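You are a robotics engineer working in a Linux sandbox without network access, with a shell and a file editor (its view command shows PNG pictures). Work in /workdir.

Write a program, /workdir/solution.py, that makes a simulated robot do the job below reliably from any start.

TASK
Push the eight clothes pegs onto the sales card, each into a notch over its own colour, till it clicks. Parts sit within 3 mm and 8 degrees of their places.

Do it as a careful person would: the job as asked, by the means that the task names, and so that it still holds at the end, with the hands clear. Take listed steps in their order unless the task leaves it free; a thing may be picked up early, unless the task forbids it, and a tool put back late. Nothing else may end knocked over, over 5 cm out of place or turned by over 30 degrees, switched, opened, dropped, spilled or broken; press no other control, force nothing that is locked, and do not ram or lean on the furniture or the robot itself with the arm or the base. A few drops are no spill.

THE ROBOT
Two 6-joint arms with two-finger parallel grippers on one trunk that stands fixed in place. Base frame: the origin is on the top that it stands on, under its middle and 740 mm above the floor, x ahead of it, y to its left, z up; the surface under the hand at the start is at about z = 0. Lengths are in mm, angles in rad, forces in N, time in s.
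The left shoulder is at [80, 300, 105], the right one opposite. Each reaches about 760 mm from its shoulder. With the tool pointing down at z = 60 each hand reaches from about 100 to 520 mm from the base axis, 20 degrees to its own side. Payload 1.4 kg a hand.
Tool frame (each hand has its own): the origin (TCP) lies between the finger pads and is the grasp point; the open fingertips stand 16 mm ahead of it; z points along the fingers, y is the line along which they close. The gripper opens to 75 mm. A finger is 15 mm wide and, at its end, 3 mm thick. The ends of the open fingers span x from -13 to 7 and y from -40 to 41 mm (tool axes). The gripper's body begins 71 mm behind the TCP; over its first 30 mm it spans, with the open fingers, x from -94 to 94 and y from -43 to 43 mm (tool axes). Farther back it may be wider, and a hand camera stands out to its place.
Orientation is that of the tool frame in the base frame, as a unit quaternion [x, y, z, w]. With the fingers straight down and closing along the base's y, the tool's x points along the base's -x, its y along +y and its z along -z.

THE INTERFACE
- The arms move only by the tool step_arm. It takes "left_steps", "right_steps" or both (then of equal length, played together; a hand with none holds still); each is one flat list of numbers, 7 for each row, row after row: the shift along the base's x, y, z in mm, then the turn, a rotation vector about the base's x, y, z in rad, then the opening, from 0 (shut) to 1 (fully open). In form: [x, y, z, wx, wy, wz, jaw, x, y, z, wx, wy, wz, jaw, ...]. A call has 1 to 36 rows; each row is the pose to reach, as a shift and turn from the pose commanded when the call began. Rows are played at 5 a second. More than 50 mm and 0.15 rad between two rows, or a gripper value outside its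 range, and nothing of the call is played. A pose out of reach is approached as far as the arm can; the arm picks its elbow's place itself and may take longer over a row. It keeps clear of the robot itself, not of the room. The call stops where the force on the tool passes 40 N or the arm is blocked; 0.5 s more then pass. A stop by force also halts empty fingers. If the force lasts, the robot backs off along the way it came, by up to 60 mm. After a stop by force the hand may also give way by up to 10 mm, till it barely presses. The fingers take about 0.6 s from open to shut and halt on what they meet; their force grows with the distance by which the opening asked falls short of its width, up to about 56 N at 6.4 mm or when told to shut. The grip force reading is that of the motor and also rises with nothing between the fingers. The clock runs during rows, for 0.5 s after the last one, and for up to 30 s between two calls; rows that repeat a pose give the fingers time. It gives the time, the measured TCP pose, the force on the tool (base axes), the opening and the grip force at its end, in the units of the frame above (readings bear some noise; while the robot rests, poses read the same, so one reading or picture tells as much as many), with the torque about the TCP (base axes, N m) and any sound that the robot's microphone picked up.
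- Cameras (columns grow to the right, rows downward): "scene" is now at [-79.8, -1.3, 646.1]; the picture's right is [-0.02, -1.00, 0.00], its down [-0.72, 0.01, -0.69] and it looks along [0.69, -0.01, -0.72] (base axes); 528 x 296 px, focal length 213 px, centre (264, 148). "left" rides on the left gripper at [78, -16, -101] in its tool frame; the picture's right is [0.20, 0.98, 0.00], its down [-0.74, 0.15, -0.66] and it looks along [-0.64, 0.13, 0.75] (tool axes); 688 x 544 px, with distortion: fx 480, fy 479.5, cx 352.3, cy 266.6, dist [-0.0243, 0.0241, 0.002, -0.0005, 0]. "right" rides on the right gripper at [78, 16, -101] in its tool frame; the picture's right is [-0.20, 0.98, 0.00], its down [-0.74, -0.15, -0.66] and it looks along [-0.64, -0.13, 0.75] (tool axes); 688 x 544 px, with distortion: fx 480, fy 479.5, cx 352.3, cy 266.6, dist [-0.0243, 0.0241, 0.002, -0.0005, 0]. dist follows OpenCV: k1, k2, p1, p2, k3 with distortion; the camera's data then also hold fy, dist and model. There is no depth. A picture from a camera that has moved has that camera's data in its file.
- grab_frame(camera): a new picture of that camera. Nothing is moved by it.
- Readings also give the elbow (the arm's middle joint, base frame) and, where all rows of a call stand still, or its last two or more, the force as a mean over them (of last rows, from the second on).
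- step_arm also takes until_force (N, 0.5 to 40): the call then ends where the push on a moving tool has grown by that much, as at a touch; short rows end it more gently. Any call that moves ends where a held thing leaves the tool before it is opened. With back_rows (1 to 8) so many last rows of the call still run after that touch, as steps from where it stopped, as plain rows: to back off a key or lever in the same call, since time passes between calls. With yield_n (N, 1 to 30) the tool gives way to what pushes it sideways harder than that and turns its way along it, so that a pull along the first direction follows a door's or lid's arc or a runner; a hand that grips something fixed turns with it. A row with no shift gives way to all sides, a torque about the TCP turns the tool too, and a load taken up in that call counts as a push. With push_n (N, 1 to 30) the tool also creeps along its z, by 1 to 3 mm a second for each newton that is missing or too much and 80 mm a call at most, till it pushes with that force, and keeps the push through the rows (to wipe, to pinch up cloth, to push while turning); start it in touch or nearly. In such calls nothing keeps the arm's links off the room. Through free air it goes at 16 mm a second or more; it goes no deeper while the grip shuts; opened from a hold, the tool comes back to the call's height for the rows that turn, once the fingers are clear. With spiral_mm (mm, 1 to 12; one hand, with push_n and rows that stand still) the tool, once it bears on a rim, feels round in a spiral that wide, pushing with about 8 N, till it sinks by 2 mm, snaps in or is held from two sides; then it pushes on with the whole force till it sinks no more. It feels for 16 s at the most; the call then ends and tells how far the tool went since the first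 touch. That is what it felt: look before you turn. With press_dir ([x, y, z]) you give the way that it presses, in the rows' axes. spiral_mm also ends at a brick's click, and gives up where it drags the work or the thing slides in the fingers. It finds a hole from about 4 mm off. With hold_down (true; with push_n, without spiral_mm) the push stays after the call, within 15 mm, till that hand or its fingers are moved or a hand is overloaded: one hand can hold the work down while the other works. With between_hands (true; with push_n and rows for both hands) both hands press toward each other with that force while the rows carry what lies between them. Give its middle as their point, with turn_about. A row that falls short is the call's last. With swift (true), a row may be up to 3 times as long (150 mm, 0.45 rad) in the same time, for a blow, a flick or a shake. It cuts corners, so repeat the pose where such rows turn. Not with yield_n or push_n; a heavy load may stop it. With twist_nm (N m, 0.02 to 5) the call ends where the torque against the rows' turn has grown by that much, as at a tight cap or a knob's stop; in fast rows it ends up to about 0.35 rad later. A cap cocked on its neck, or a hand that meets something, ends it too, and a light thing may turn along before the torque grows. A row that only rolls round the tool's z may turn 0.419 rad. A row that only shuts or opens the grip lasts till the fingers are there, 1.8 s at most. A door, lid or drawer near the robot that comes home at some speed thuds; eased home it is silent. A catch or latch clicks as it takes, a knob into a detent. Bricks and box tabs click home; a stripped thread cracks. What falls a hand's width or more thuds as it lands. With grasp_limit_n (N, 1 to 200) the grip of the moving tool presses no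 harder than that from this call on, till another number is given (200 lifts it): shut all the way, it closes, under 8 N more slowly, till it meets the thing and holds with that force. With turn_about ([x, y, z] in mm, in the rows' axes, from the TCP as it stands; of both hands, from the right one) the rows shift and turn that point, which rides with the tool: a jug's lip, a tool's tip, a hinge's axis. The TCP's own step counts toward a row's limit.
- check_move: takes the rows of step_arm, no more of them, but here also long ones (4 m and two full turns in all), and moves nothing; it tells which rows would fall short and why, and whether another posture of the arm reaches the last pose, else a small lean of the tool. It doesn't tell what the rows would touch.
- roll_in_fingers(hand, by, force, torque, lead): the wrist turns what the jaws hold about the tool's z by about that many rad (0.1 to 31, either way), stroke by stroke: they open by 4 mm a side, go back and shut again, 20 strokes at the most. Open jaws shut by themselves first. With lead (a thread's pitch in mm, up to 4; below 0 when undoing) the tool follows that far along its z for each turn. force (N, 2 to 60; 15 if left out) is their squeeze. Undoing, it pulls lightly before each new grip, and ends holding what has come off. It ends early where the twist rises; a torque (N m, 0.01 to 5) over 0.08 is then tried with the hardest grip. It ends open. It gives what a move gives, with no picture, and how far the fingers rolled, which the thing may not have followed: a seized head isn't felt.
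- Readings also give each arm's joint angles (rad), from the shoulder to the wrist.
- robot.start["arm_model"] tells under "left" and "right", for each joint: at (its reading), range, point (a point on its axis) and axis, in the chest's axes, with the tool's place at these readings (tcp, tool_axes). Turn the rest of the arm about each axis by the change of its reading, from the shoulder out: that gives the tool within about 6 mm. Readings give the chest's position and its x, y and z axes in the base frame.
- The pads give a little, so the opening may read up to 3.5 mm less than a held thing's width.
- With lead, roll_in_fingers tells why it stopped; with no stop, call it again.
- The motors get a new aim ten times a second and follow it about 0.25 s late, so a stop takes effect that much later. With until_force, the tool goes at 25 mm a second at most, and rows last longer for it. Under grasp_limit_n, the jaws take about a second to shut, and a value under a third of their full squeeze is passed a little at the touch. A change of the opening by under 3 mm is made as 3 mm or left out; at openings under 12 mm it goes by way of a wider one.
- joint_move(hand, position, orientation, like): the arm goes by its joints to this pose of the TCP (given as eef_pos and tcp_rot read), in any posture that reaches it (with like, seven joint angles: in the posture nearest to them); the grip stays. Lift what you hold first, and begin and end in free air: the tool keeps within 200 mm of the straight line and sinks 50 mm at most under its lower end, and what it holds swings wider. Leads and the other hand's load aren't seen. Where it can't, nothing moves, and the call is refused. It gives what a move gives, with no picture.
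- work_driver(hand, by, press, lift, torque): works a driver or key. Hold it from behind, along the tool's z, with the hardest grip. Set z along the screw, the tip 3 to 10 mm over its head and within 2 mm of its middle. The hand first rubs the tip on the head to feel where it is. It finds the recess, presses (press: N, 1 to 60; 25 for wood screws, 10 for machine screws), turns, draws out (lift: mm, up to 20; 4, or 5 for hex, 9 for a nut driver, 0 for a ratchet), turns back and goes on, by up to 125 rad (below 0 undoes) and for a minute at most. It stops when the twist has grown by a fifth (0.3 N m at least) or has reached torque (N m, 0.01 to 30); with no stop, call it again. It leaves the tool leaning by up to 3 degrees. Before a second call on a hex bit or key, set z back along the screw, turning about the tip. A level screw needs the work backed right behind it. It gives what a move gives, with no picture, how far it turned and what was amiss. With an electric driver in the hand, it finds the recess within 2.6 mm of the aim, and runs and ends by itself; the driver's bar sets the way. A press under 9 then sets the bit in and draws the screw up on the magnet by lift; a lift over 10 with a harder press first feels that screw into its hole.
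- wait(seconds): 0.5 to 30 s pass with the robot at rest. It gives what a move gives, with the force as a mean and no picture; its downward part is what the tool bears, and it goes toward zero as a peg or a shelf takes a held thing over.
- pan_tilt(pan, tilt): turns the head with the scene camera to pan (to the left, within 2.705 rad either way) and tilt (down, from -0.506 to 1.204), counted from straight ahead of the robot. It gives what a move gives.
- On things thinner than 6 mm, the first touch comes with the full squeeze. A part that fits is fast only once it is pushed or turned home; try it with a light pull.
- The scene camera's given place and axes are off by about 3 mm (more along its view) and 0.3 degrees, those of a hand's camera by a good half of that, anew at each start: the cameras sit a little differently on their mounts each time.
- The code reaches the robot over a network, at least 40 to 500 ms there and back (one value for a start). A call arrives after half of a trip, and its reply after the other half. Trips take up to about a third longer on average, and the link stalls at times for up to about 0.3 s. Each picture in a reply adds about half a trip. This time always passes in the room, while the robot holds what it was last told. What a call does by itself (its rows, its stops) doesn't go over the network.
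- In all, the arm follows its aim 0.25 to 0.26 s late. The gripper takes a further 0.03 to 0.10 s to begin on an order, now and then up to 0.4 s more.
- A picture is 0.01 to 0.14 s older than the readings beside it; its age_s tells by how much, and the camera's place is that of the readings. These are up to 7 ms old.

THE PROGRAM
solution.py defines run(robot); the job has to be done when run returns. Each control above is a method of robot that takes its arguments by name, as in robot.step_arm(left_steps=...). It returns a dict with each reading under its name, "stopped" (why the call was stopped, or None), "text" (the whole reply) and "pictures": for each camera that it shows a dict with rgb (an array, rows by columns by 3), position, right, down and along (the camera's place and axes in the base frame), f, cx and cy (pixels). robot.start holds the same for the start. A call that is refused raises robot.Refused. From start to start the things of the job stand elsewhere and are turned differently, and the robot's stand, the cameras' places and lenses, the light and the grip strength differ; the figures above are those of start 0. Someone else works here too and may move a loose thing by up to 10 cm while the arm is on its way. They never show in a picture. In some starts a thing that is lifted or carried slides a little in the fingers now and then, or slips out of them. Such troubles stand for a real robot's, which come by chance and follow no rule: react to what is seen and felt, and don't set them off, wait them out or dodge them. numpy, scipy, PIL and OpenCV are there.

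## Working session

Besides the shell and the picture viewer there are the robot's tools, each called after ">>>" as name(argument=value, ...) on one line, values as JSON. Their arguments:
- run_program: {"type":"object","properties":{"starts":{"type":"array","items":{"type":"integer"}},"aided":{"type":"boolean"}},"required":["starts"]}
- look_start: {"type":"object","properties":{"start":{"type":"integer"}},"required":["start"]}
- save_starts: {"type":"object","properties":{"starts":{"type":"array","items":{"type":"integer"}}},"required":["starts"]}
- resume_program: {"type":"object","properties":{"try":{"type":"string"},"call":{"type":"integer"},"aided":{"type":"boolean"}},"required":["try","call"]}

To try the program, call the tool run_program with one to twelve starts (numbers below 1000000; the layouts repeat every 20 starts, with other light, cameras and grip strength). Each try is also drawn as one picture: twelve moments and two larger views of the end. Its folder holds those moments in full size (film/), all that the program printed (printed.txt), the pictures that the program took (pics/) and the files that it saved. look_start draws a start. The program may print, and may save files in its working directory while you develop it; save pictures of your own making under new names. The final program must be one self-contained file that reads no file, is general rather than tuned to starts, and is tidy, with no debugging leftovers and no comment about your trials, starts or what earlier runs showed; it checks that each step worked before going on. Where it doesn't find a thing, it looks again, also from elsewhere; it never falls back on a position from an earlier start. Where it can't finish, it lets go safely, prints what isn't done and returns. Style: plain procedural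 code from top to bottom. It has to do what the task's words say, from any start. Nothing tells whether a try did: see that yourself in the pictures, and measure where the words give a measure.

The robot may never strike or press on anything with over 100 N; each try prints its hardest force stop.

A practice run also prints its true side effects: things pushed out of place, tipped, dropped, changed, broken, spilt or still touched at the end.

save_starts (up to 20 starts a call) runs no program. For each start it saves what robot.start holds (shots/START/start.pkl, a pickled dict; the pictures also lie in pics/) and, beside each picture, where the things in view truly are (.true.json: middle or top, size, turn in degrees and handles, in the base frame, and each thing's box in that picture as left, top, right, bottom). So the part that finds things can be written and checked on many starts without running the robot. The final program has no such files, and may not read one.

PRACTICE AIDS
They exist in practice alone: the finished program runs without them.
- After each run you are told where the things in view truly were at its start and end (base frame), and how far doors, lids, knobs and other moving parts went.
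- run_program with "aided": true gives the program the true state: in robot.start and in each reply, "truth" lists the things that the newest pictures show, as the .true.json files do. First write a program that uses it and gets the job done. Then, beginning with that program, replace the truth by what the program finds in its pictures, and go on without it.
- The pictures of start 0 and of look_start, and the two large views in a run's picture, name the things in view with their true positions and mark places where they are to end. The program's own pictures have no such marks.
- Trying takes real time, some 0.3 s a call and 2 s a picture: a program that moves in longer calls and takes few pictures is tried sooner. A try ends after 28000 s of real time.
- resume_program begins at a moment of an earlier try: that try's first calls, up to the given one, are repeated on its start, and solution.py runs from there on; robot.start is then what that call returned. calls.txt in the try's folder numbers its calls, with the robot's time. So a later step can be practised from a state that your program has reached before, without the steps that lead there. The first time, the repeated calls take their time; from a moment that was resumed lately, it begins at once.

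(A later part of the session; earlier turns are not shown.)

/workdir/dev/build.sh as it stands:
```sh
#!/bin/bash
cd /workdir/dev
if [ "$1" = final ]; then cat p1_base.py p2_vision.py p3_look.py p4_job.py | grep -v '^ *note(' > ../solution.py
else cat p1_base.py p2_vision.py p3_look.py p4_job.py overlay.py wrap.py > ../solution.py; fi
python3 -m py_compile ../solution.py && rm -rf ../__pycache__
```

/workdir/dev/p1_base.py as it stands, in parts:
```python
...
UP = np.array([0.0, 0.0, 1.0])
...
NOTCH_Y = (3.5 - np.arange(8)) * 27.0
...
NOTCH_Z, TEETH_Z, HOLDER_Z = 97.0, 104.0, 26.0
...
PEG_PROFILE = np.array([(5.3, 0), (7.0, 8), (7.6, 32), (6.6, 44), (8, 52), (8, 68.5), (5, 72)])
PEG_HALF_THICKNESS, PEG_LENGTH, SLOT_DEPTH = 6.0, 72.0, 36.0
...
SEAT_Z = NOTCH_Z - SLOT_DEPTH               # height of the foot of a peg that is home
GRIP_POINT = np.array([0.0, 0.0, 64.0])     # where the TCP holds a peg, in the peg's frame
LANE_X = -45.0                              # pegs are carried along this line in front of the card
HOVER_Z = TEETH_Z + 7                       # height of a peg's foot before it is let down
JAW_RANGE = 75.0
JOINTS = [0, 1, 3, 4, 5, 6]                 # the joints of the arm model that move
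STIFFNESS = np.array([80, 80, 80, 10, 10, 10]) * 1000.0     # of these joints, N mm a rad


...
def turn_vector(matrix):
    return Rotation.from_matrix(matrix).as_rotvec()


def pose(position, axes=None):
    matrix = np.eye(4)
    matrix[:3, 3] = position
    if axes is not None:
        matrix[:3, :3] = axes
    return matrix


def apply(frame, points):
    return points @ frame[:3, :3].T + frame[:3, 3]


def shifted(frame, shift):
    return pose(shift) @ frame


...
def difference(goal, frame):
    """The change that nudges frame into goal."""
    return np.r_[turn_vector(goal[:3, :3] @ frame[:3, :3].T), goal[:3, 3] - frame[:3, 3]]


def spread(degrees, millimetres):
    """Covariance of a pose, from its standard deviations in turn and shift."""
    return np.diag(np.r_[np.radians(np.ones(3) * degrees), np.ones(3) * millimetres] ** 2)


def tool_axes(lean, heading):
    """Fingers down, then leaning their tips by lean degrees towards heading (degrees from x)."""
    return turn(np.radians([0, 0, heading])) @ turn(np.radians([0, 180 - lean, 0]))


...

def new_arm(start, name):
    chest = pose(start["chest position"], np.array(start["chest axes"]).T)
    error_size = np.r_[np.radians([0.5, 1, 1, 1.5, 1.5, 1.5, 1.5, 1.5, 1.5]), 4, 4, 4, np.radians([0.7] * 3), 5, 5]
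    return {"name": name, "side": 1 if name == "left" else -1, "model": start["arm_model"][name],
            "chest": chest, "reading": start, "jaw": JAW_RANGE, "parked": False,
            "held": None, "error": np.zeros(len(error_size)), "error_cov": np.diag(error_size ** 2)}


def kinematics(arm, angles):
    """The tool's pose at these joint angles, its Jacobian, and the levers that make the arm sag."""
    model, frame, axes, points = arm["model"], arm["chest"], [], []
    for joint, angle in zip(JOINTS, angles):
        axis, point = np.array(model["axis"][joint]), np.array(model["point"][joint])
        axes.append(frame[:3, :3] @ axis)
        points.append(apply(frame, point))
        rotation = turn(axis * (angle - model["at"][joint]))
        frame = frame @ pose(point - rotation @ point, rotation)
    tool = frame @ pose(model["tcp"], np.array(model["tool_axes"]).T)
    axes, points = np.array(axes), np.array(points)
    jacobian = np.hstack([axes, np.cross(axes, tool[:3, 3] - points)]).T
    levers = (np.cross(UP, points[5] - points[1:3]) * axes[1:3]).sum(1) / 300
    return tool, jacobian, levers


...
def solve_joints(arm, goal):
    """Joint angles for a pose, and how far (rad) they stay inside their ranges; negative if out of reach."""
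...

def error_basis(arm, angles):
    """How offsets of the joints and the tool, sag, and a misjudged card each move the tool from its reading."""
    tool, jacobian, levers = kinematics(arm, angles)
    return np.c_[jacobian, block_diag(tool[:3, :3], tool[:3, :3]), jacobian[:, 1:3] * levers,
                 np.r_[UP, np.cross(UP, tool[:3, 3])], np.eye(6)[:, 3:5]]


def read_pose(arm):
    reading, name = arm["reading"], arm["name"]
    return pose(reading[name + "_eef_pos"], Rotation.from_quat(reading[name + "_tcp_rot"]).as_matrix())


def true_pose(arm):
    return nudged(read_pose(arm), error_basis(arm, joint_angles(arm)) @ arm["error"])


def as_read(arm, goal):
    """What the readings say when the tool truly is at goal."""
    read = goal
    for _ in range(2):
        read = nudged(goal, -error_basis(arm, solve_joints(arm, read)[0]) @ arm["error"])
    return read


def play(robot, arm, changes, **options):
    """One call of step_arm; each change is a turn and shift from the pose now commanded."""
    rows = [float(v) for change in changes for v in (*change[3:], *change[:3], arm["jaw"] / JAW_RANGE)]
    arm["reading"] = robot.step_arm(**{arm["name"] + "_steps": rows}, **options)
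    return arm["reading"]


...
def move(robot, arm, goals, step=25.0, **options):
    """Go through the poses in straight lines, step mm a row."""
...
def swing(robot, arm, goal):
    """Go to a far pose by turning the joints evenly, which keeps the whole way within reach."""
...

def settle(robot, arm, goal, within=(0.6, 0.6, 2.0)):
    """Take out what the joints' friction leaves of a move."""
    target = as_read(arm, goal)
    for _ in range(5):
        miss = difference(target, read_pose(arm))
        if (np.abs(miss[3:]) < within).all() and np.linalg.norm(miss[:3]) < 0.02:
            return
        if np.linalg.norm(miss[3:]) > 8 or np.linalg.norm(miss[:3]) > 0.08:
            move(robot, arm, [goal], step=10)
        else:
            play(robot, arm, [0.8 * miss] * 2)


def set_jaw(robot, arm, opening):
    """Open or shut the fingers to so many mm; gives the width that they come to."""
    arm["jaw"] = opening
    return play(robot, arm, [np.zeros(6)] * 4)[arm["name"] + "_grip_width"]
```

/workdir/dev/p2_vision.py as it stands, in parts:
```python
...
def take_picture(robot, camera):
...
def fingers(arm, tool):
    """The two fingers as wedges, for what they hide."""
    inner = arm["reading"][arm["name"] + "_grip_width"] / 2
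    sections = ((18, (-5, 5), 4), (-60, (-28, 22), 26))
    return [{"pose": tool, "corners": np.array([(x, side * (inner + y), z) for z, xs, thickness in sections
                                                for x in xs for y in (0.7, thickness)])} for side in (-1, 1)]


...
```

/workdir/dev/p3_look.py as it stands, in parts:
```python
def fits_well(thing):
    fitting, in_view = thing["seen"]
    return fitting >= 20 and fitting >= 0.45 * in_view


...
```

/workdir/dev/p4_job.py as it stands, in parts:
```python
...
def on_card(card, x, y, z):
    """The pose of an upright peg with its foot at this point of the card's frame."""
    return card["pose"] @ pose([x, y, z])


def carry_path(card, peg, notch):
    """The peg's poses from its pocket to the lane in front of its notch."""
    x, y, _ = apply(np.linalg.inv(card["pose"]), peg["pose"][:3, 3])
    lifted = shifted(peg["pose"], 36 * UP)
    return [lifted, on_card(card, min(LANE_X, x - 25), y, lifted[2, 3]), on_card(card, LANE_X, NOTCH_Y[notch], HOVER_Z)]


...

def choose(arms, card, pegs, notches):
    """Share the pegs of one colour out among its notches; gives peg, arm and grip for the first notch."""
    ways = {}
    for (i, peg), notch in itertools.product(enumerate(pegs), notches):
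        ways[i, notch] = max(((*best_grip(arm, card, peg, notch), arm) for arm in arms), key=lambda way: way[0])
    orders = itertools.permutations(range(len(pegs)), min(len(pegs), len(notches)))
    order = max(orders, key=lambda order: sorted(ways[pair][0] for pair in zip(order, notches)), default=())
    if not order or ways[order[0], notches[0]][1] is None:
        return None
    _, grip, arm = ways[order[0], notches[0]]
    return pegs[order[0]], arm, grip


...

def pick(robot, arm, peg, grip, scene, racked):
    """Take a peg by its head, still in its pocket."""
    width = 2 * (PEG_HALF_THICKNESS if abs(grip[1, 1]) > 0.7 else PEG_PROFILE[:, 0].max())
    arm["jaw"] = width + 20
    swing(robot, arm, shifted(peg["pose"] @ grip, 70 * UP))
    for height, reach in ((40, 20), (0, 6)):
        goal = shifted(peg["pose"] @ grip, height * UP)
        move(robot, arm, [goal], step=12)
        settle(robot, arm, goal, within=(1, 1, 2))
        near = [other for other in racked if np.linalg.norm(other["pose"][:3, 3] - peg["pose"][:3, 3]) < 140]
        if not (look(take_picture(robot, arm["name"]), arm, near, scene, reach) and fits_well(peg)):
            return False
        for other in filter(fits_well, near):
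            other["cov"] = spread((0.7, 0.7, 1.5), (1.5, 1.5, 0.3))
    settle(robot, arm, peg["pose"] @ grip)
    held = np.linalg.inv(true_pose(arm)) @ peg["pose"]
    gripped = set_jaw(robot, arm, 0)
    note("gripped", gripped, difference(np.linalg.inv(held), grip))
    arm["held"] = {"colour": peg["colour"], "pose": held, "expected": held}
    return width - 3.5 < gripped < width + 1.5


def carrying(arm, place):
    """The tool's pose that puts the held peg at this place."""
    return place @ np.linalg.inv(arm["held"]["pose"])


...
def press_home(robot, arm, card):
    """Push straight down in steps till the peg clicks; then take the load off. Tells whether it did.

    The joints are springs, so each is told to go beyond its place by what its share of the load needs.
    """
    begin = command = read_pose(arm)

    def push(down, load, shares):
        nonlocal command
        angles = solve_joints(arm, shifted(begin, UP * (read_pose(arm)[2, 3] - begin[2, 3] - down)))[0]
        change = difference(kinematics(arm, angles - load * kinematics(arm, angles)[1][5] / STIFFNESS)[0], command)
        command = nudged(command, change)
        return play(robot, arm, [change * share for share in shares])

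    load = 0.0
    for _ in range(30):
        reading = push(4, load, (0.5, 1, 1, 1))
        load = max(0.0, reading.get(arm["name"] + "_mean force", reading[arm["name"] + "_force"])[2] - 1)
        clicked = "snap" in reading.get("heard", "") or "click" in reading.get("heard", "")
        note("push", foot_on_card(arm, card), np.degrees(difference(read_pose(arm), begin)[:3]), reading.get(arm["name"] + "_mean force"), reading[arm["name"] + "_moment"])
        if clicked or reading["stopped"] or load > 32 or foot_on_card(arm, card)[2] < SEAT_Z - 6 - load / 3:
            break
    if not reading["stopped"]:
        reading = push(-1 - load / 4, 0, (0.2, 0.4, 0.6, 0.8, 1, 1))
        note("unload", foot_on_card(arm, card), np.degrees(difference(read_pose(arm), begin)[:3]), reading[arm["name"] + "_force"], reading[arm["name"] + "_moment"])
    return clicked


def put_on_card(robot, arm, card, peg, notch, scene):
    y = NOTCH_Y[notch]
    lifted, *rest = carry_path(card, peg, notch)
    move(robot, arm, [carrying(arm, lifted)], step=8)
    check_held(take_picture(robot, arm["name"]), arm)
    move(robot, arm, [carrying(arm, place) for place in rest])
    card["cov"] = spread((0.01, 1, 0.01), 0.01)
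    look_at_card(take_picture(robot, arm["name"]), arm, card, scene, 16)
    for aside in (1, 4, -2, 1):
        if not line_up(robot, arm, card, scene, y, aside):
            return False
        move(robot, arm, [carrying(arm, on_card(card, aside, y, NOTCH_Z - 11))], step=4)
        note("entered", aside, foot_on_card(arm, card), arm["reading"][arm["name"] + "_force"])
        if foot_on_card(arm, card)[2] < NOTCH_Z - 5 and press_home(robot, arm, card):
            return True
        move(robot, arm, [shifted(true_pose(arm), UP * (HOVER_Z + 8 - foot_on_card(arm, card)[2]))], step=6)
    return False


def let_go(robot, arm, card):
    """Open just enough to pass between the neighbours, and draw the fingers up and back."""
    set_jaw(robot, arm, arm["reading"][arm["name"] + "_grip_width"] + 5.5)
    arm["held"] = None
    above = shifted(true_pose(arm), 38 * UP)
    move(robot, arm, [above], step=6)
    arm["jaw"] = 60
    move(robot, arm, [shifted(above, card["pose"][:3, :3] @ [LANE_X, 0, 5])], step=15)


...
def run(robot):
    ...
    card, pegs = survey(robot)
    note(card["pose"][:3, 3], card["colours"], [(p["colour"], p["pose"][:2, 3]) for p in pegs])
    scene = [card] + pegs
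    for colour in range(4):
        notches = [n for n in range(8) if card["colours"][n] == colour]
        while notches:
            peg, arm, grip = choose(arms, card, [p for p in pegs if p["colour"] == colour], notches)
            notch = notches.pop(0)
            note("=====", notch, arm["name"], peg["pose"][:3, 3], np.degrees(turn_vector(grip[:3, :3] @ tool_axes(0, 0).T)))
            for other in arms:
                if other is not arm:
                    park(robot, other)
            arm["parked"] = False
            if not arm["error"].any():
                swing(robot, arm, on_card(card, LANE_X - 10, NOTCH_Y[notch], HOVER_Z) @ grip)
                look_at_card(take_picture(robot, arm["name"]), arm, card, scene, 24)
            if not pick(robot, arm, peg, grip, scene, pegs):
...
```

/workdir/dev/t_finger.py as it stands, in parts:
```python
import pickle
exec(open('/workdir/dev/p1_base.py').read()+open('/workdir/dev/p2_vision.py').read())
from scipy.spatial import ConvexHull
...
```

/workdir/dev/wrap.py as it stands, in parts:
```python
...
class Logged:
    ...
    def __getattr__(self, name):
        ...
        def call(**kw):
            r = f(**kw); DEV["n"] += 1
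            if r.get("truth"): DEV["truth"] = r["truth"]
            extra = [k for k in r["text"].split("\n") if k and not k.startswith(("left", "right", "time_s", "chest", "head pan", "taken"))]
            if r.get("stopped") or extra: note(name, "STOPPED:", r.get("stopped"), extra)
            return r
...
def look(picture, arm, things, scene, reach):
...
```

```bash
cd /workdir && cut -c1-330 runs/013_start0/printed.txt | head -12
```

```text
[238.4, -279.0, 114.3] [0.239, -0.801, 0.0, 2.424, 0.913, 1.751, 0.178]
240 -274 70 34 {'stopped': None, 'text': "right hand would fall short: row 1 (row 1: the arm would meet the robot's body; short by 40.0 mm and 0.052 rad; no clear posture reaches the last pose from here; it does with the tool turned by [-0.209, 0.0, -0.14] rad about the base axes)", 'right hand would fall short': "row 1 (row 1: 
240 -274 70 30 {'stopped': None, 'text': "right hand would fall short: row 1 (row 1: the arm would meet the robot's body; short by 39.0 mm and 0.105 rad; no clear posture reaches the last pose from here; it does with the tool turned by [-0.227, 0.0, -0.14] rad about the base axes)", 'right hand would fall short': "row 1 (row 1: 
240 -274 70 26 {'stopped': None, 'text': "right hand would fall short: row 1 (row 1: the arm would meet the robot's body; short by 29.0 mm and 0.122 rad; no clear posture reaches the last pose from here; it does with the tool turned by [-0.227, 0.0, -0.122] rad about the base axes)", 'right hand would fall short': "row 1 (row 1:
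190 -292 70 26 {'stopped': None, 'text': "right hand would fall short: row 1 (row 1: the arm would meet the robot's body; short by 63.0 mm and 0.157 rad; no clear posture reaches the last pose from here; it does with the tool turned by [-0.471, 0.0, -0.227] rad about the base axes)", 'right hand would fall short': "row 1 (row 1:
190 -292 70 22 {'stopped': None, 'text': "right hand would fall short: row 1 (row 1: the arm would meet the robot's body; short by 63.0 mm and 0.227 rad; no clear posture reaches the last pose from here; it does with the tool turned by [-0.489, 0.0, -0.192] rad about the base axes)", 'right hand would fall short': "row 1 (row 1:
190 -292 70 18 {'stopped': None, 'text': "right hand would fall short: row 1 (row 1: the arm would meet the robot's body; short by 60.0 mm and 0.279 rad; no clear posture reaches the last pose from here; it does with the tool turned by [-0.175, 0.192, -0.052] rad about the base axes)", 'right hand would fall short': "row 1 (row 
190 -292 70 10 {'stopped': None, 'text': "right hand would fall short: row 1 (row 1: the arm would meet the robot's body; short by 49.0 mm and 0.332 rad; no clear posture reaches the last pose from here; it does with the tool turned by [-0.262, 0.0, -0.052] rad about the base axes)", 'right hand would fall short': "row 1 (row 1:
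190 -292 70 0 {'stopped': None, 'text': "right hand would fall short: row 1 (row 1: the arm would meet the robot's body; short by 3.0 mm and 0.035 rad; no clear posture reaches the last pose from here; it does with the tool turned by [-0.262, 0.0, 0.0] rad about the base axes)", 'right hand would fall short': "row 1 (row 1: the 
165 -292 106 18 {'stopped': None, 'text': "right hand would fall short: row 1 (row 1: the arm would meet the robot's body; short by 48.0 mm and 0.209 rad; no clear posture reaches the last pose from here; it does with the tool turned by [-0.244, 0.0, -0.087] rad about the base axes)", 'right hand would fall short': "row 1 (row 1
165 -100 175 30 {'stopped': None, 'text': 'every row is in reach', 'every row is in reach': ''}
165 0 175 30 {'stopped': None, 'text': 'every row is in reach', 'every row is in reach': ''}
```

```bash
cd /workdir && cat dev/p1_base.py > solution.py && cat >> solution.py <<'EOF'
import re
def run(robot):
    arm=new_arm(robot.start,'right'); arm['jaw']=32
    swing(robot,arm,pose([280,-130,160],tool_axes(20,30)))
    here=read_pose(arm)
    ys=np.arange(-130,-490,-20)
    f=open('map.txt','w'); g=open('raw.txt','w')
    for lean,head in ((-10,0),(0,0),(10,0),(18,0),(26,0),(34,0),(0,90),(12,90),(20,90),(27,90),(33,90)):
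        print('lean',lean,'head',head,file=f)
        for x,z in ((165,106),(190,70),(190,110),(215,106),(240,70),(240,110),(265,106),(290,70)):
            rows=[]
            for y in ys:
                c=difference(pose([x,y,z],tool_axes(lean,head)),here); rows+=[float(v) for v in (*c[3:],*c[:3],0.4)]
            t=robot.check_move(right_steps=rows)['text']
            print(lean,head,x,z,t,file=g,flush=True)
            print(x,z,t[:60] if 'every' in t else re.sub(r'\(.*','',t.split('short:')[1]),'|',re.findall(r'row \d+: [^;]*',t)[:3],file=f,flush=True)
EOF
```

```text
(no output)
```

>>> resume_program(try="012_start0", call=101)

```text
start 0: the program ran to its end; ended at 168 s after 89 calls; force stops 0; side effects: none; picture: runs/014_start0/film.png
truly, at the start (base frame, mm): clothes peg middle [240.0, 234.0, 42.0], turned -90.0 degrees; clothes peg middle [240.0, -192.0, 42.0], turned -90.0 degrees; clothes peg middle [240.0, 318.0, 42.0], turned -90.0 degrees; clothes peg middle [240.0, -318.0, 42.0], turned -90.0 degrees; clothes peg middle [240.0, 276.0, 42.0], turned -90.0 degrees; clothes peg middle [240.0, 192.0, 42.0], turned -90.0 degrees; clothes peg middle [240.0, -276.0, 42.0], turned -90.0 degrees; clothes peg middle [240.0, -234.0, 42.0], turned -90.0 degrees; leaflet middle [538.0, -126.0, 133.0], turned -82.0 degrees; sales card carton middle [630.0, -520.0, 70.0], turned -93.0 degrees; sales card middle [260.0, 0.0, 55.0], turned -90.0 degrees
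truly, at the end (base frame, mm): clothes peg middle [260.0, 95.0, 97.0], turned -90.0 degrees; clothes peg middle [240.0, -192.0, 42.0], turned -90.0 degrees; clothes peg middle [240.0, 318.0, 42.0], turned -90.0 degrees; clothes peg middle [240.0, -318.0, 42.0], turned -90.0 degrees; clothes peg middle [240.0, 276.0, 42.0], turned -90.0 degrees; clothes peg middle [240.0, 192.0, 42.0], turned -90.0 degrees; clothes peg middle [240.0, -276.0, 42.0], turned -90.0 degrees; clothes peg middle [260.0, -94.0, 98.0], turned -90.0 degrees; sales card middle [260.0, 0.0, 55.0], turned -90.0 degrees; leaflet middle [538.0, -126.0, 133.0], turned -82.0 degrees
```

```bash
cd /workdir && grep -E "^(26 0 240 70|27 90 240 110|0 0 190 70)" runs/014_start0/raw.txt | cut -c1-900; python3 - <<'EOF'
import re
last=None
print(' '*14,' '.join(f'{-y//10:2d}' for y in range(-130,-490,-20)))
for l in open('/workdir/runs/014_start0/raw.txt'):
    m=re.match(r'(-?\d+) (\d+) (\d+) (\d+) (.*)',l)
    if not m: print('??',l[:100]); continue
    s=[' .']*18
    t=m[5]
    if 'short:' in t:
        part=t.split('short:')[1].split('(')[0]
        for a,b in re.findall(r'(\d+)(?:\s*(?:to|-)\s*(\d+))?',part):
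            for i in range(int(a),int(b or a)+1): s[i-1]=' X'
    if (m[1],m[2])!=last: print('lean',m[1],'head',m[2]); last=(m[1],m[2])
    print(f'   {m[3]:>4} {m[4]:>4}  ',' '.join(s), 'body' if 'body' in t else 'reach' if 'short' in t else '')
EOF
```

```text
0 0 190 70 right hand would fall short: row 10, 11, 12, 13, 14, 15, 16, 17, 18 (row 10: the arm would meet the robot's body; short by 16.0 mm and 0.0 rad; another posture of the arm reaches the last pose)
26 0 240 70 right hand would fall short: row 9, 10, 11, 12, 13, 14, 15, 16, 17, 18 (row 9: the arm would meet the robot's body; short by 19.0 mm and 0.0 rad; another posture of the arm reaches the last pose)
27 90 240 110 right hand would fall short: row 13, 14, 15, 16, 17, 18 (row 13: joint 4, 6 at its end (1 is at the shoulder); short by 20.0 mm and 0.0 rad; no clear posture reaches the last pose from here)
               13 15 17 19 21 23 25 27 29 31 33 35 37 39 41 43 45 47
lean -10 head 0
    165  106    .  .  .  .  .  .  .  .  .  .  .  .  .  .  .  .  .  . 
    190   70    .  .  .  .  .  .  .  .  .  .  .  .  .  .  .  .  .  . 
    190  110    .  .  .  .  .  .  .  .  .  .  .  .  .  .  .  .  .  . 
    215  106    .  .  .  .  .  .  .  .  .  .  .  .  .  .  .  .  .  . 
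    240   70    .  .  .  .  .  .  .  .  .  .  .  .  .  .  .  .  .  . 
    240  110    .  .  .  .  .  .  .  .  .  .  .  .  .  .  .  .  .  . 
    265  106    .  .  .  .  .  .  .  .  .  .  .  .  .  .  .  .  .  . 
    290   70    .  .  .  .  .  .  .  .  .  .  .  .  .  .  .  .  .  . 
lean 0 head 0
    165  106    .  .  .  .  .  .  .  .  .  .  .  .  .  .  .  .  .  . 
    190   70    .  .  .  .  .  .  .  .  .  X  X  X  X  X  X  X  X  X body
    190  110    .  .  .  .  .  .  .  .  .  .  .  .  .  .  .  .  .  . 
    215  106    .  .  .  .  .  .  .  .  .  .  .  .  .  .  .  .  .  . 
    240   70    .  .  .  .  .  .  .  .  .  .  .  .  .  .  .  .  .  . 
    240  110    .  .  .  .  .  .  .  .  .  .  .  .  .  .  .  .  .  . 
    265  106    .  .  .  .  .  .  .  .  .  .  .  .  .  .  .  .  .  . 
    290   70    .  .  .  .  .  .  .  .  .  .  .  .  .  .  .  .  .  . 
lean 10 head 0
    165  106    .  .  .  .  .  .  .  .  .  X  X  X  X  X  X  X  X  X body
    190   70    .  .  .  .  .  .  .  .  X  X  X  X  X  X  X  X  X  X body
    190  110    .  .  .  .  .  .  .  .  .  .  .  .  .  .  .  .  .  . 
    215  106    .  .  .  .  .  .  .  .  .  .  .  .  .  .  .  .  .  . 
    240   70    .  .  .  .  .  .  .  .  .  .  .  .  .  .  .  .  .  . 
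    240  110    .  .  .  .  .  .  .  .  .  .  .  .  .  .  .  .  .  . 
    265  106    .  .  .  .  .  .  .  .  .  .  .  .  .  .  .  .  .  . 
    290   70    .  .  .  .  .  .  .  .  .  .  .  .  .  .  .  .  .  . 
lean 18 head 0
    165  106    .  .  .  .  .  .  .  .  X  X  X  X  X  X  X  X  X  X body
    190   70    .  .  .  .  .  .  .  X  X  X  X  X  X  X  X  X  X  X body
    190  110    .  .  .  .  .  .  .  .  .  X  X  X  X  X  X  X  X  X body
    215  106    .  .  .  .  .  .  .  .  .  .  .  .  .  .  .  .  .  . 
    240   70    .  .  .  .  .  .  .  .  .  X  X  X  X  X  X  X  X  X body
    240  110    .  .  .  .  .  .  .  .  .  .  .  .  .  .  .  .  .  . 
    265  106    .  .  .  .  .  .  .  .  .  .  .  .  .  .  .  .  .  . 
    290   70    .  .  .  .  .  .  .  .  .  .  .  .  .  .  .  .  .  . 
lean 26 head 0
    165  106    .  .  .  .  .  .  .  .  X  X  X  X  X  X  X  X  X  X body
    190   70    .  .  .  .  .  .  .  X  X  X  X  X  X  X  X  X  X  X body
    190  110    .  .  .  .  .  .  .  .  X  X  X  X  X  X  X  X  X  X body
    215  106    .  .  .  .  .  .  .  .  X  X  X  X  X  X  X  X  X  X body
    240   70    .  .  .  .  .  .  .  .  X  X  X  X  X  X  X  X  X  X body
    240  110    .  .  .  .  .  .  .  .  .  .  .  .  .  .  .  .  .  . 
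    265  106    .  .  .  .  .  .  .  .  .  .  .  .  .  .  .  .  .  . 
    290   70    .  .  .  .  .  .  .  .  .  .  .  .  .  .  .  .  .  . 
lean 34 head 0
    165  106    .  .  .  .  .  .  .  .  X  X  X  X  X  X  X  X  X  X body
    190   70    .  .  .  .  .  .  X  X  X  X  X  X  X  X  X  X  X  X body
    190  110    .  .  .  .  .  .  .  .  X  X  X  X  X  X  X  X  X  X body
    215  106    .  .  .  .  .  .  .  .  X  X  X  X  X  X  X  X  X  X body
    240   70    .  .  .  .  .  .  .  X  X  X  X  X  X  X  X  X  X  X body
    240  110    .  .  .  .  .  .  .  .  X  X  X  X  X  X  X  X  X  X body
    265  106    .  .  .  .  .  .  .  .  .  .  .  .  .  .  .  .  .  . 
    290   70    .  .  .  .  .  .  .  .  .  .  .  .  .  .  .  .  .  . 
lean 0 head 90
    165  106    .  .  .  .  .  .  .  .  .  .  .  .  .  .  X  X  X  X reach
    190   70    .  .  .  .  .  .  .  .  .  .  .  .  .  .  .  X  X  X reach
    190  110    .  .  .  .  .  .  .  .  .  .  .  .  .  .  .  X  X  X reach
    215  106    .  .  .  .  .  .  .  .  .  .  .  .  .  .  .  .  X  X reach
    240   70    .  .  .  .  .  .  .  .  .  .  .  .  .  .  .  .  X  X reach
    240  110    .  .  .  .  .  .  .  .  .  .  .  .  .  .  .  .  X  X reach
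    265  106    .  .  .  .  .  .  .  .  .  .  .  .  .  .  .  .  .  X reach
    290   70    .  .  .  .  .  .  .  .  .  .  .  .  .  .  .  .  .  . 
lean 12 head 90
    165  106    .  .  .  .  .  .  .  .  .  .  .  .  X  X  X  X  X  X reach
    190   70    .  .  .  .  .  .  .  .  .  .  .  .  .  X  X  X  X  X reach
    190  110    .  .  .  .  .  .  .  .  .  .  .  .  .  X  X  X  X  X reach
    215  106    .  .  .  .  .  .  .  .  .  .  .  .  .  .  X  X  X  X reach
    240   70    .  .  .  .  .  .  .  .  .  .  .  .  .  .  X  X  X  X reach
    240  110    .  .  .  .  .  .  .  .  .  .  .  .  .  .  X  X  X  X reach
    265  106    .  .  .  .  .  .  .  .  .  .  .  .  .  .  .  X  X  X reach
    290   70    .  .  .  .  .  .  .  .  .  .  .  .  .  .  .  .  X  X reach
lean 20 head 90
    165  106    .  .  .  .  .  .  .  .  .  .  X  X  X  X  X  X  X  X reach
    190   70    .  .  .  .  .  .  .  .  .  .  .  .  X  X  X  X  X  X reach
    190  110    .  .  .  .  .  .  .  .  .  .  .  .  X  X  X  X  X  X reach
    215  106    .  .  .  .  .  .  .  .  .  .  .  .  X  X  X  X  X  X reach
    240   70    .  .  .  .  .  .  .  .  .  .  .  .  .  X  X  X  X  X reach
    240  110    .  .  .  .  .  .  .  .  .  .  .  .  .  X  X  X  X  X reach
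    265  106    .  .  .  .  .  .  .  .  .  .  .  .  .  .  X  X  X  X reach
    290   70    .  .  .  .  .  .  .  .  .  .  .  .  .  .  X  X  X  X reach
lean 27 head 90
    165  106    .  .  .  .  .  .  .  .  X  X  X  X  X  X  X  X  X  X reach
    190   70    .  .  .  .  .  .  .  .  .  .  .  X  X  X  X  X  X  X reach
    190  110    .  .  .  .  .  .  .  .  .  X  X  X  X  X  X  X  X  X reach
    215  106    .  .  .  .  .  .  .  .  .  .  .  X  X  X  X  X  X  X reach
    240   70    .  .  .  .  .  .  .  .  .  .  .  .  X  X  X  X  X  X reach
    240  110    .  .  .  .  .  .  .  .  .  .  .  .  X  X  X  X  X  X reach
    265  106    .  .  .  .  .  .  .  .  .  .  .  .  X  X  X  X  X  X reach
    290   70    .  .  .  .  .  .  .  .  .  .  .  .  .  X  X  X  X  X reach
lean 33 head 90
    165  106    .  .  .  .  .  .  .  X  X  X  X  X  X  X  X  X  X  X reach
    190   70    .  .  .  .  .  .  .  .  .  X  X  X  X  X  X  X  X  X reach
    190  110    .  .  .  .  .  .  .  .  X  X  X  X  X  X  X  X  X  X reach
    215  106    .  .  .  .  .  .  .  .  .  .  X  X  X  X  X  X  X  X reach
    240   70    .  .  .  .  .  .  .  .  .  .  .  X  X  X  X  X  X  X reach
    240  110    .  .  .  .  .  .  .  .  .  .  .  X  X  X  X  X  X  X reach
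    265  106    .  .  .  .  .  .  .  .  .  .  .  X  X  X  X  X  X  X reach
    290   70    .  .  .  .  .  .  .  .  .  .  .  .  X  X  X  X  X  X reach
```

```bash
cd /workdir && cat > dev/t_body.py <<'EOF'
import re,pickle
exec(open('/workdir/dev/p1_base.py').read())
np.set_printoptions(precision=0,suppress=True,linewidth=220)
for l in open('/workdir/runs/014_start0/raw.txt'):
    m=re.match(r'(-?\d+) (\d+) (\d+) (\d+) (.*)',l)
    lean,head,x,z=map(int,m.groups()[:4]); t=m[5]
    cam=lambda y: apply(pose([x,y,z],tool_axes(lean,head)),np.array([78,16,-101.]))-[60,-300,0]
    if 'body' in t:
        k=re.search(r'\(row (\d+): [^;]*; short by ([\d.]+)',t); y=-130-20*(int(k[1])-1)+float(k[2])
        c=cam(y); print('HIT',lean,head,x,z,y,c,'rho',np.hypot(*c[:2]).round())
    elif head==0:
        c=cam(-316)
        if c[0]<95: print('   free',lean,head,x,z,c)
EOF
python3 dev/t_body.py
```

```text
   free -10 0 165 106 [ 46.   0. 219.]
   free -10 0 190 70 [ 71.   0. 183.]
   free -10 0 190 110 [ 71.   0. 223.]
   free 0 0 165 106 [ 27.   0. 207.]
HIT 0 0 190 70 -294.0 [ 52.  22. 171.] rho 56.0
   free 0 0 190 110 [ 52.   0. 211.]
   free 0 0 215 106 [ 77.   0. 207.]
HIT 10 0 165 106 -294.0 [ 11.  22. 192.] rho 24.0
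HIT 10 0 190 70 -275.0 [ 36.  41. 156.] rho 54.0
   free 10 0 190 110 [ 36.   0. 196.]
   free 10 0 215 106 [ 61.   0. 192.]
   free 10 0 240 70 [ 86.   0. 156.]
   free 10 0 240 110 [ 86.   0. 196.]
HIT 18 0 165 106 -284.0 [ -0.  32. 178.] rho 32.0
HIT 18 0 190 70 -264.0 [ 25.  52. 142.] rho 58.0
HIT 18 0 190 110 -296.0 [ 25.  20. 182.] rho 32.0
   free 18 0 215 106 [ 50.   0. 178.]
HIT 18 0 240 70 -302.0 [ 75.  14. 142.] rho 76.0
   free 18 0 240 110 [ 75.   0. 182.]
HIT 26 0 165 106 -278.0 [ -9.  38. 163.] rho 39.0
HIT 26 0 190 70 -250.0 [ 16.  66. 127.] rho 68.0
HIT 26 0 190 110 -280.0 [ 16.  36. 167.] rho 39.0
HIT 26 0 215 106 -286.0 [ 41.  30. 163.] rho 50.0
HIT 26 0 240 70 -271.0 [ 66.  45. 127.] rho 80.0
   free 26 0 240 110 [ 66.   0. 167.]
   free 26 0 265 106 [ 91.   0. 163.]
HIT 34 0 165 106 -274.0 [-16.  42. 146.] rho 45.0
HIT 34 0 190 70 -242.0 [  9.  74. 110.] rho 75.0
HIT 34 0 190 110 -268.0 [  9.  48. 150.] rho 49.0
HIT 34 0 215 106 -269.0 [ 34.  47. 146.] rho 58.0
HIT 34 0 240 70 -257.0 [ 59.  59. 110.] rho 83.0
HIT 34 0 240 110 -286.0 [ 59.  30. 150.] rho 66.0
   free 34 0 265 106 [ 84.   0. 146.]
```

```bash
cd /workdir && cat > dev/t_reach.py <<'EOF'
import pickle,json,time,sys,functools
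exec(''.join(open(f'/workdir/dev/{n}.py').read() for n in ('p1_base',)))
d=pickle.load(open(f'/workdir/shots/0/start.pkl','rb'))
arms=[new_arm(d,h) for h in ('left','right')]
P=dict(zip((318,276,234,192,-192,-234,-276,-318),(2,3,0,2,1,0,1,3)))
N=[0,1,2,3,3,2,1,0]
H=109
def path(py,ny,kind):
    if kind=='f': return [(-20,py,6),(-20,py,36),(-45,py,36),(-45,(py+ny)/2,73),(-45,ny,H),(0,ny,H),(0,ny,58)]
    return [(-20,py,6),(-20,py,86),(-26,(3*py+ny)/4,92),(-32,(py+ny)/2,98),(-45,ny,H),(0,ny,H),(0,ny,58)]
@functools.cache
def room(a,p,lean,head,deep):
    arm=arms[a]; T=pose(np.array(p)+[0,0,64],tool_axes(lean,head))@pose([0,0,deep])
    cam=apply(T,np.array([78,-16*arm['side'],-101.]))
    return min(solve_joints(arm,T)[1],(np.linalg.norm(cam-[80,300*arm['side'],105])-77)/100)
for cx,cy in ((210,-100),(260,50),(260,0),(260,-50),(260,-100),(310,0),(310,-50),(310,-100),(310,-150)):
    print(cx,cy)
    for n,ny in enumerate(NOTCH_Y):
        o=[]
        for py,k in P.items():
            if k!=N[n]: continue
            for a,arm in enumerate(arms):
                if abs(cy+py-arm['side']*300)>350: continue
                for mode,gs in (('A',[(l,0,0) for l in range(10,38,4)]),('B',[(l,-90*arm['side'],dd) for l in range(14,36,4) for dd in (0,10)])):
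                    best=max((round(min(room(a,(p[0]+cx,p[1]+cy,p[2]),*g) for p in path(py,ny,kind)),2),g[0],g[2],kind) for g in gs for kind in 'fo')
                    if best[0]>0.0:o.append(f"{arm['name'][0]}{py}{mode}{best[1]}{best[3]}{'d' if best[2] else ''}:{best[0]:.2f}")
        print('  ',n,' '.join(o))
EOF
time python3 dev/t_reach.py
```

```text
210 -100
   0 l234A34o:0.14 l234B22od:0.36 r-234B14fd:0.06
   1 r-192B14fd:0.13 r-276A10o:0.03
   2 l318A34o:0.07 l318B18f:0.22 l192A34o:0.07 l192B34od:0.55
   3 l276A34o:0.01 l276B18od:0.23 r-318A34o:0.17
   4 l276B22o:0.22 r-318A34o:0.16
   5 l318B30od:0.17 l192B34od:0.55
   6 r-192B14fd:0.13 r-276A10o:0.03
   7 l234B34od:0.30 r-234B14fd:0.06
260 50
   0 l234A10o:0.12 l234B22fd:0.23 r-234B34f:0.46
   1 r-192B34fd:0.52 r-276B30fd:0.36
   2 l318A14o:0.14 l318B14fd:0.09 l192A18o:0.19 l192B22fd:0.33
   3 l276A10o:0.07 l276B14fd:0.20 r-318B22fd:0.26
   4 l276A10o:0.07 l276B14fd:0.20 r-318A18o:0.05 r-318B22fd:0.26
   5 l318A14o:0.10 l318B14fd:0.09 l192A22o:0.17 l192B22fd:0.33
   6 r-192A34o:0.27 r-192B34fd:0.52 r-276A30o:0.23 r-276B26fd:0.37
   7 l234B18fd:0.24 r-234A34o:0.29 r-234B30fd:0.47
260 0
   0 l234A22o:0.22 l234B26fd:0.34 r-234A34o:0.06 r-234B26fd:0.34
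   1 r-192A34o:0.14 r-192B30fd:0.47 r-276B22fd:0.24
   2 l318A10o:0.06 l318B14fd:0.21 l192A34o:0.29 l192B30fd:0.47
   3 l276A14o:0.07 l276B18fd:0.26 r-318A10o:0.01 r-318B18fd:0.19
   4 l276A14o:0.06 l276B18fd:0.26 r-318A10o:0.06 r-318B14fd:0.21
   5 l318B18fd:0.19 l192A34o:0.19 l192B30fd:0.47
   6 r-192A34o:0.30 r-192B30fd:0.46 r-276A10o:0.11 r-276B18fd:0.26
   7 l234A34o:0.06 l234B26fd:0.34 r-234A22o:0.22 r-234B26fd:0.34
260 -50
   0 l234A34o:0.29 l234B30fd:0.47 r-234B18fd:0.24
   1 r-192A22o:0.14 r-192B22fd:0.33 r-276B18fd:0.18
   2 l318A14o:0.07 l318B18fd:0.28 l192A34o:0.24 l192B34fd:0.52
   3 l276A34o:0.20 l276B26fd:0.37 r-318A14o:0.13 r-318B14fd:0.09
   4 l276A34o:0.15 l276B26fd:0.37 r-318A14o:0.14 r-318B14fd:0.09
   5 l318B22fd:0.25 l192A34o:0.08 l192B34fd:0.52
   6 r-192A18o:0.20 r-192B26fd:0.32 r-276A10o:0.07 r-276B14fd:0.20
   7 l234B34f:0.46 r-234A10o:0.12 r-234B22fd:0.23
260 -100
   0 l234A34o:0.24 l234B34fd:0.55 r-234A10o:0.04 r-234B14fd:0.19
   1 r-192A10o:0.08 r-192B18fd:0.23 r-276A14o:0.13 r-276B14fd:0.05
   2 l318A34o:0.16 l318B30fd:0.39 l192A34o:0.16 l192B34fd:0.60
   3 l276A34o:0.09 l276B34f:0.47 r-318A30o:0.28
   4 l276B34f:0.47 r-318A30o:0.29
   5 l318B34fd:0.38 l192B34od:0.51
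   6 r-192A10o:0.09 r-192B22fd:0.21 r-276A14o:0.16 r-276B14fd:0.05
   7 l234B34od:0.27 r-234A10o:0.08 r-234B18fd:0.14
310 0
   0 l234A34o:0.43 l234B30fd:0.39 r-234A34o:0.11 r-234B34fd:0.38
   1 r-192A34o:0.20 r-192B34fd:0.51 r-276A34o:0.20 r-276B26fd:0.30
   2 l318A22o:0.24 l318B22fd:0.25 l192A34o:0.38 l192B34fd:0.51
   3 l276A26o:0.26 l276B26fd:0.30 r-318A26o:0.21 r-318B22fd:0.25
   4 l276A30o:0.24 l276B26fd:0.30 r-318A26o:0.21 r-318B22fd:0.25
   5 l318A30o:0.16 l318B22fd:0.25 l192A34o:0.26 l192B34fd:0.51
   6 r-192A34o:0.41 r-192B34fd:0.48 r-276A26o:0.29 r-276B26fd:0.30
   7 l234A34o:0.11 l234B34fd:0.38 r-234A34o:0.43 r-234B30fd:0.39
310 -50
   0 l234A34o:0.39 l234B34fd:0.50 r-234A30o:0.20 r-234B26fd:0.28
   1 r-192A34o:0.31 r-192B30fd:0.37 r-276A26o:0.21 r-276B22fd:0.23
   2 l318A30o:0.27 l318B26fd:0.32 l192A34o:0.32 l192B34fd:0.53
   3 l276A34o:0.27 l276B34fd:0.41 r-318A30o:0.29 r-318B14fd:0.17
   4 l276A34o:0.21 l276B34fd:0.41 r-318A26o:0.31 r-318B14fd:0.18
   5 l318A34o:0.12 l318B30fd:0.30 l192A34o:0.12 l192B34fd:0.50
   6 r-192A34o:0.39 r-192B34fd:0.36 r-276A22o:0.28 r-276B22fd:0.23
   7 l234B34fd:0.37 r-234A22o:0.31 r-234B26fd:0.28
310 -100
   0 l234A34o:0.32 l234B34fd:0.53 r-234A26o:0.23 r-234B22fd:0.22
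   1 r-192A26o:0.24 r-192B22fd:0.29 r-276A30o:0.33 r-276B14fd:0.15
   2 l318A34o:0.22 l318B34fd:0.43 l192A34o:0.22 l192B34od:0.53
   3 l276A34o:0.14 l276B34fd:0.50 r-318A34o:0.42 r-318B14od:0.02
   4 l276B34fd:0.46 r-318A34o:0.44 r-318B14od:0.02
   5 l318B34fd:0.39 l192B34od:0.39
   6 r-192A22o:0.30 r-192B30fd:0.24 r-276A26o:0.36 r-276B14fd:0.15
   7 r-234A22o:0.29 r-234B22fd:0.18
310 -150
   0 l234A34o:0.23 l234B34od:0.53 r-234A34o:0.35 r-234B14fd:0.11
   1 r-192A22o:0.28 r-192B18fd:0.24 r-276A34o:0.42
   2 l318A34o:0.01 l318B34fd:0.47 l192A34o:0.01 l192B34od:0.47 r192A34f:0.44 r192B34od:0.41
   3 l276B34od:0.40 r-318A34o:0.45
   4 l276B34od:0.26 r-318A34o:0.46
   5 r192A34f:0.47 r192B34od:0.23
   6 r-192A22o:0.30 r-192B22fd:0.14 r-276A34o:0.47
   7 r-234A30o:0.38 r-234B14fd:0.09
real	0m30.204s
user	0m30.294s
sys	0m0.060s
```

```bash
cd /workdir && python3 - <<'EOF'
s=open('dev/p1_base.py').read()
s=s.replace('''"chest": chest, "reading": start,''','''"chest": chest, "reading": start,''')
a=s.index('def new_arm'); b=s.index('def kinematics')
s=s[:a]+'''def new_arm(start, name):
    error_size = np.r_[np.radians([0.5, 1, 1, 1.5, 1.5, 1.5, 1.5, 1.5, 1.5]), 4, 4, 4, np.radians([0.7] * 3), 5, 5]
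    arm = {"name": name, "side": 1 if name == "left" else -1, "model": start["arm_model"][name],
           "chest": pose(start["chest position"], np.array(start["chest axes"]).T),
           "reading": start, "jaw": JAW_RANGE, "parked": False, "held": None,
           "error": np.zeros(len(error_size)), "error_cov": np.diag(error_size ** 2)}
    arm["camera"] = apply(np.linalg.inv(read_pose(arm)), np.array(start["pictures"][name]["position"]))
    return arm


'''+s[b:]
a=s.index('def error_basis')
s=s[:a]+'''def room_at(arm, goal):
    """How freely the arm takes a pose: by its joints' ranges, and by the gap from its camera to its shoulder."""
    shoulder = apply(arm["chest"], np.array(arm["model"]["point"][1]))
    gap = np.linalg.norm(apply(goal, arm["camera"]) - shoulder) - SHOULDER_RADIUS
    return min(solve_joints(arm, goal)[1], gap / 100)


'''+s[a:]
a=s.index('def settle'); b=s.index('def set_jaw')
s=s[:a]+'''def settle(robot, arm, goal, within=(0.7, 0.7, 2.0)):
    """Take out what the joints' friction leaves of a move. Tells whether the tool is about there."""
    target = as_read(arm, goal)
    miss = difference(target, read_pose(arm))
    for _ in range(4):
        if (np.abs(miss[3:]) < within).all() and np.linalg.norm(miss[:3]) < 0.02:
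            break
        if np.linalg.norm(miss[3:]) > 8 or np.linalg.norm(miss[:3]) > 0.08:
            move(robot, arm, [goal], step=10)
        else:
            play(robot, arm, [0.8 * miss] * 2)
        miss = difference(target, read_pose(arm))
    return np.linalg.norm(miss[3:]) < 4 and np.linalg.norm(miss[:3]) < 0.06


'''+s[b:]
s=s.replace("JAW_RANGE = 75.0\n","JAW_RANGE = 75.0\nFINGER_TIP = 18.0                           # ahead of the TCP\nSHOULDER_RADIUS = 77.0                      # the hand's camera has to stay this far from the shoulder\n")
s=s.replace("HOVER_Z = TEETH_Z + 7 ","HOVER_Z = TEETH_Z + 6 ")
open('dev/p1_base.py','w').write(s)

s=open('dev/p2_vision.py').read()
s=s.replace("sections = ((18, (-5, 5), 4)","sections = ((FINGER_TIP, (-5, 5), 4)")
open('dev/p2_vision.py','w').write(s)

s=open('dev/p4_job.py').read()
a=s.index('def carry_path'); b=s.index('def choose')
s=s[:a]+'''def closes_across(grip):
    """Whether the fingers close on the peg's flat sides; else they close on its front and back."""
    return abs(grip[1, 1]) > 0.7


def clearance(grip):
    """How far the hand has to rise from this grip for its fingertips to be clear of the pegs' heads."""
    return PEG_LENGTH + 14 + FINGER_TIP - grip[2, 3]


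def carry_path(card, peg, notch, grip):
    """The peg's poses from its pocket to the lane before its notch: over the other pegs, or in front of them."""
    lane = on_card(card, LANE_X, NOTCH_Y[notch], HOVER_Z)
    if closes_across(grip):
        return [shifted(peg["pose"], (PEG_LENGTH + 9) * UP), lane]
    lifted = shifted(peg["pose"], clearance(grip) * UP)
    return [lifted, lifted @ pose([-26, 0, 0]), lane]


def best_grip(arm, card, peg, notch):
    """The grip that takes this peg to this notch most freely: (score, the tool's pose in the peg's frame)."""
    kinds = [(0.001 * lean, lean, 0, 0) for lean in range(10, 35, 4)]
    kinds += [(0.001 * lean + 0.002 * depth + 0.03, lean, -90 * arm["side"], depth)
              for lean in range(6, 35, 4) for depth in (0, 10, 20)]
    best = (-1.0, None)
    for cost, lean, heading, depth in sorted(kinds):
        grip = pose(GRIP_POINT, tool_axes(lean, heading)) @ pose([0, 0, depth])
        way = [on_card(card, 0, NOTCH_Y[notch], z) for z in (HOVER_Z, SEAT_Z)]
        way += [peg["pose"], *carry_path(card, peg, notch, grip)]
        room = 0.16
        for place in way:
            if room > 0.03 and room - cost > best[0]:
                room = min(room, room_at(arm, place @ grip))
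        if room > 0.03 and room - cost > best[0]:
            best = (room - cost, grip)
    return best


'''+s[b:]
a=s.index('def pick'); b=s.index('def carrying')
s=s[:a]+'''def pick(robot, arm, peg, grip, scene, racked):
    """Take a peg by its head, still in its pocket."""
    width = 2 * (PEG_HALF_THICKNESS if closes_across(grip) else PEG_PROFILE[:, 0].max())
    arm["jaw"] = width + 20
    swing(robot, arm, shifted(peg["pose"] @ grip, (clearance(grip) + 5) * UP))
    for height, reach in ((clearance(grip), 20), (0, 6)):
        goal = shifted(peg["pose"] @ grip, height * UP)
        move(robot, arm, [goal], step=12)
        if not settle(robot, arm, goal, within=(2, 2, 3)):
            return False
        near = [other for other in racked if np.linalg.norm(other["pose"][:3, 3] - peg["pose"][:3, 3]) < 140]
        if not (look(take_picture(robot, arm["name"]), arm, near, scene, reach) and fits_well(peg)):
            return False
        for other in filter(fits_well, near):
            other["cov"] = spread((0.7, 0.7, 1.5), (1.5, 1.5, 0.3))
    if not settle(robot, arm, peg["pose"] @ grip):
        return False
    held = np.linalg.inv(true_pose(arm)) @ peg["pose"]
    gripped = set_jaw(robot, arm, 0)
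    note("gripped", gripped, difference(np.linalg.inv(held), grip))
    arm["held"] = {"colour": peg["colour"], "pose": held, "expected": held}
    return width - 3.5 < gripped < width + 1.5


'''+s[b:]
s=s.replace("def put_on_card(robot, arm, card, peg, notch, scene):","def put_on_card(robot, arm, card, peg, notch, grip, scene):")
s=s.replace("lifted, *rest = carry_path(card, peg, notch)","lifted, *rest = carry_path(card, peg, notch, grip)")
s=s.replace("put_on_card(robot, arm, card, peg, notch, scene):\n                print","put_on_card(robot, arm, card, peg, notch, grip, scene):\n                print")
s=s.replace('''note("=====", notch, arm["name"], peg["pose"][:3, 3], np.degrees(turn_vector(grip[:3, :3] @ tool_axes(0, 0).T)))''',
'''note("=====", notch, arm["name"], peg["pose"][:3, 3], "A" if closes_across(grip) else "B", np.degrees(np.arccos(-grip[2, 2])).round(), grip[2, 3].round())''')
s=s.replace('''reading = push(4, load, (0.5, 1, 1, 1))''','''reading = push(5, load, (0.5, 1, 1, 1))''')
s=s.replace('''reading[arm["name"] + "_force"])[2] - 1)''','''reading[arm["name"] + "_force"])[2])''')
s=s.replace('''    above = shifted(true_pose(arm), 38 * UP)''','''    above = shifted(true_pose(arm), UP * (SEAT_Z + PEG_LENGTH + FINGER_TIP + 8 - true_pose(arm)[2, 3]))''')
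s=s.replace('''card["pose"][:3, :3] @ [LANE_X, 0, 5]''','''card["pose"][:3, 0] * LANE_X''')
open('dev/p4_job.py','w').write(s)
s=open('dev/wrap.py').read()
s=s.replace('''if k and not k.startswith(("left", "right", "time_s", "chest", "head pan", "taken"))]''','''if k and not k.startswith(("left_", "right_", "left joints", "right joints", "time_s", "chest", "head pan", "taken"))]''')
open('dev/wrap.py','w').write(s)
EOF
cat > dev/t_plan.py <<'EOF'
import pickle,json,time,sys
def note(*a):pass
exec(''.join(open(f'/workdir/dev/{n}.py').read() for n in ('p1_base','p2_vision','p3_look','p4_job')))
d=pickle.load(open(f'/workdir/shots/0/start.pkl','rb'))
arms=[new_arm(d,h) for h in ('left','right')]
P=dict(zip((318,276,234,192,-192,-234,-276,-318),(2,3,0,2,1,0,1,3)))
for cx,cy in ((210,-100),(260,50),(260,0),(260,-50),(260,-100),(310,0),(310,-50),(310,-100),(310,-150)):
    t0=time.time()
    card={'pose':pose([cx,cy,0]),'colours':[0,1,2,3,3,2,1,0]}
    pegs=[{'colour':k,'pose':pose([cx-20,cy+y,6]),'y':y} for y,k in P.items()]
    o=[]
    for colour in range(4):
        notches=[n for n in range(8) if card['colours'][n]==colour]
        while notches:
            c=choose(arms,card,[p for p in pegs if p['colour']==colour],notches); n=notches.pop(0)
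            if not c: o.append(f'{n}:NONE');continue
            peg,arm,grip=c; pegs=[p for p in pegs if p is not peg]
            way=[on_card(card, 0, NOTCH_Y[n], z) for z in (HOVER_Z, SEAT_Z)]+[peg["pose"], *carry_path(card, peg, n, grip)]
            o.append(f"{n}:{arm['name'][0]}{peg['y']}{'A' if closes_across(grip) else 'B'}{np.degrees(np.arccos(-grip[2,2])):.0f}/{grip[2,3]:.0f}({min(room_at(arm,w@grip) for w in way):.2f})")
    print(cx,cy,' '.join(o),round(time.time()-t0,1))
EOF
python3 dev/t_plan.py; dev/build.sh
```

```text
210 -100 0:r-234B6/64(0.03) 7:l234B30/64(0.18) 1:r-192B6/64(0.08) 6:NONE 2:l318B18/64(0.23) 5:r192B14/64(0.16) 3:r-318A30/64(0.16) 4:r276B18/64(0.20) 5.8
260 50 0:l234B18/64(0.16) 7:r-234A18/64(0.16) 1:l-192B18/64(0.22) 6:r-276A22/64(0.18) 2:l318A14/64(0.14) 5:l192A22/64(0.17) 3:l276B10/64(0.13) 4:r-318B18/64(0.19) 5.6
260 0 0:l234A18/64(0.19) 7:r-234A18/64(0.19) 1:r-192B22/64(0.26) 6:r-276B14/64(0.19) 2:l318B10/54(0.15) 5:l192A30/64(0.16) 3:l276B14/64(0.17) 4:r-318B14/64(0.13) 5.9
260 -50 0:l234A18/64(0.16) 7:r-234B18/64(0.16) 1:r-192B18/64(0.23) 6:r-276B10/64(0.13) 2:l318B18/64(0.19) 5:r192B18/64(0.24) 3:l276A30/64(0.16) 4:r-318A14/64(0.13) 5.8
260 -100 0:r-234B10/54(0.13) 7:l234B34/64(0.23) 1:r-192B14/64(0.16) 6:r-276A14/64(0.15) 2:l318A34/64(0.15) 5:r192A30/64(0.16) 3:l276B22/64(0.22) 4:r-318A14/64(0.16) 5.5
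310 0 0:l234A14/64(0.18) 7:r-234A14/64(0.18) 1:r-192A34/64(0.19) 6:r-276A14/64(0.16) 2:l318A18/64(0.19) 5:l192A30/64(0.21) 3:l276A22/64(0.20) 4:r-318A22/64(0.20) 5.9
310 -50 0:l234A18/64(0.19) 7:r-234A14/64(0.20) 1:r-192A26/64(0.20) 6:r-276A14/64(0.19) 2:l318A22/64(0.16) 5:r192B22/64(0.25) 3:l276A26/64(0.16) 4:r-318A18/64(0.21) 6.0
310 -100 0:l234A22/64(0.17) 7:r-234A10/64(0.16) 1:r-192A18/64(0.18) 6:r-276A14/64(0.21) 2:l318A30/64(0.16) 5:r192A30/64(0.17) 3:l276B26/64(0.23) 4:r-318A14/64(0.19) 5.5
310 -150 0:l234A30/64(0.17) 7:r-234A10/64(0.16) 1:r-192A14/64(0.17) 6:r-276A10/64(0.16) 2:r318B26/64(0.28) 5:r192A22/64(0.20) 3:r276B18/64(0.18) 4:r-318A14/64(0.21) 5.5
```

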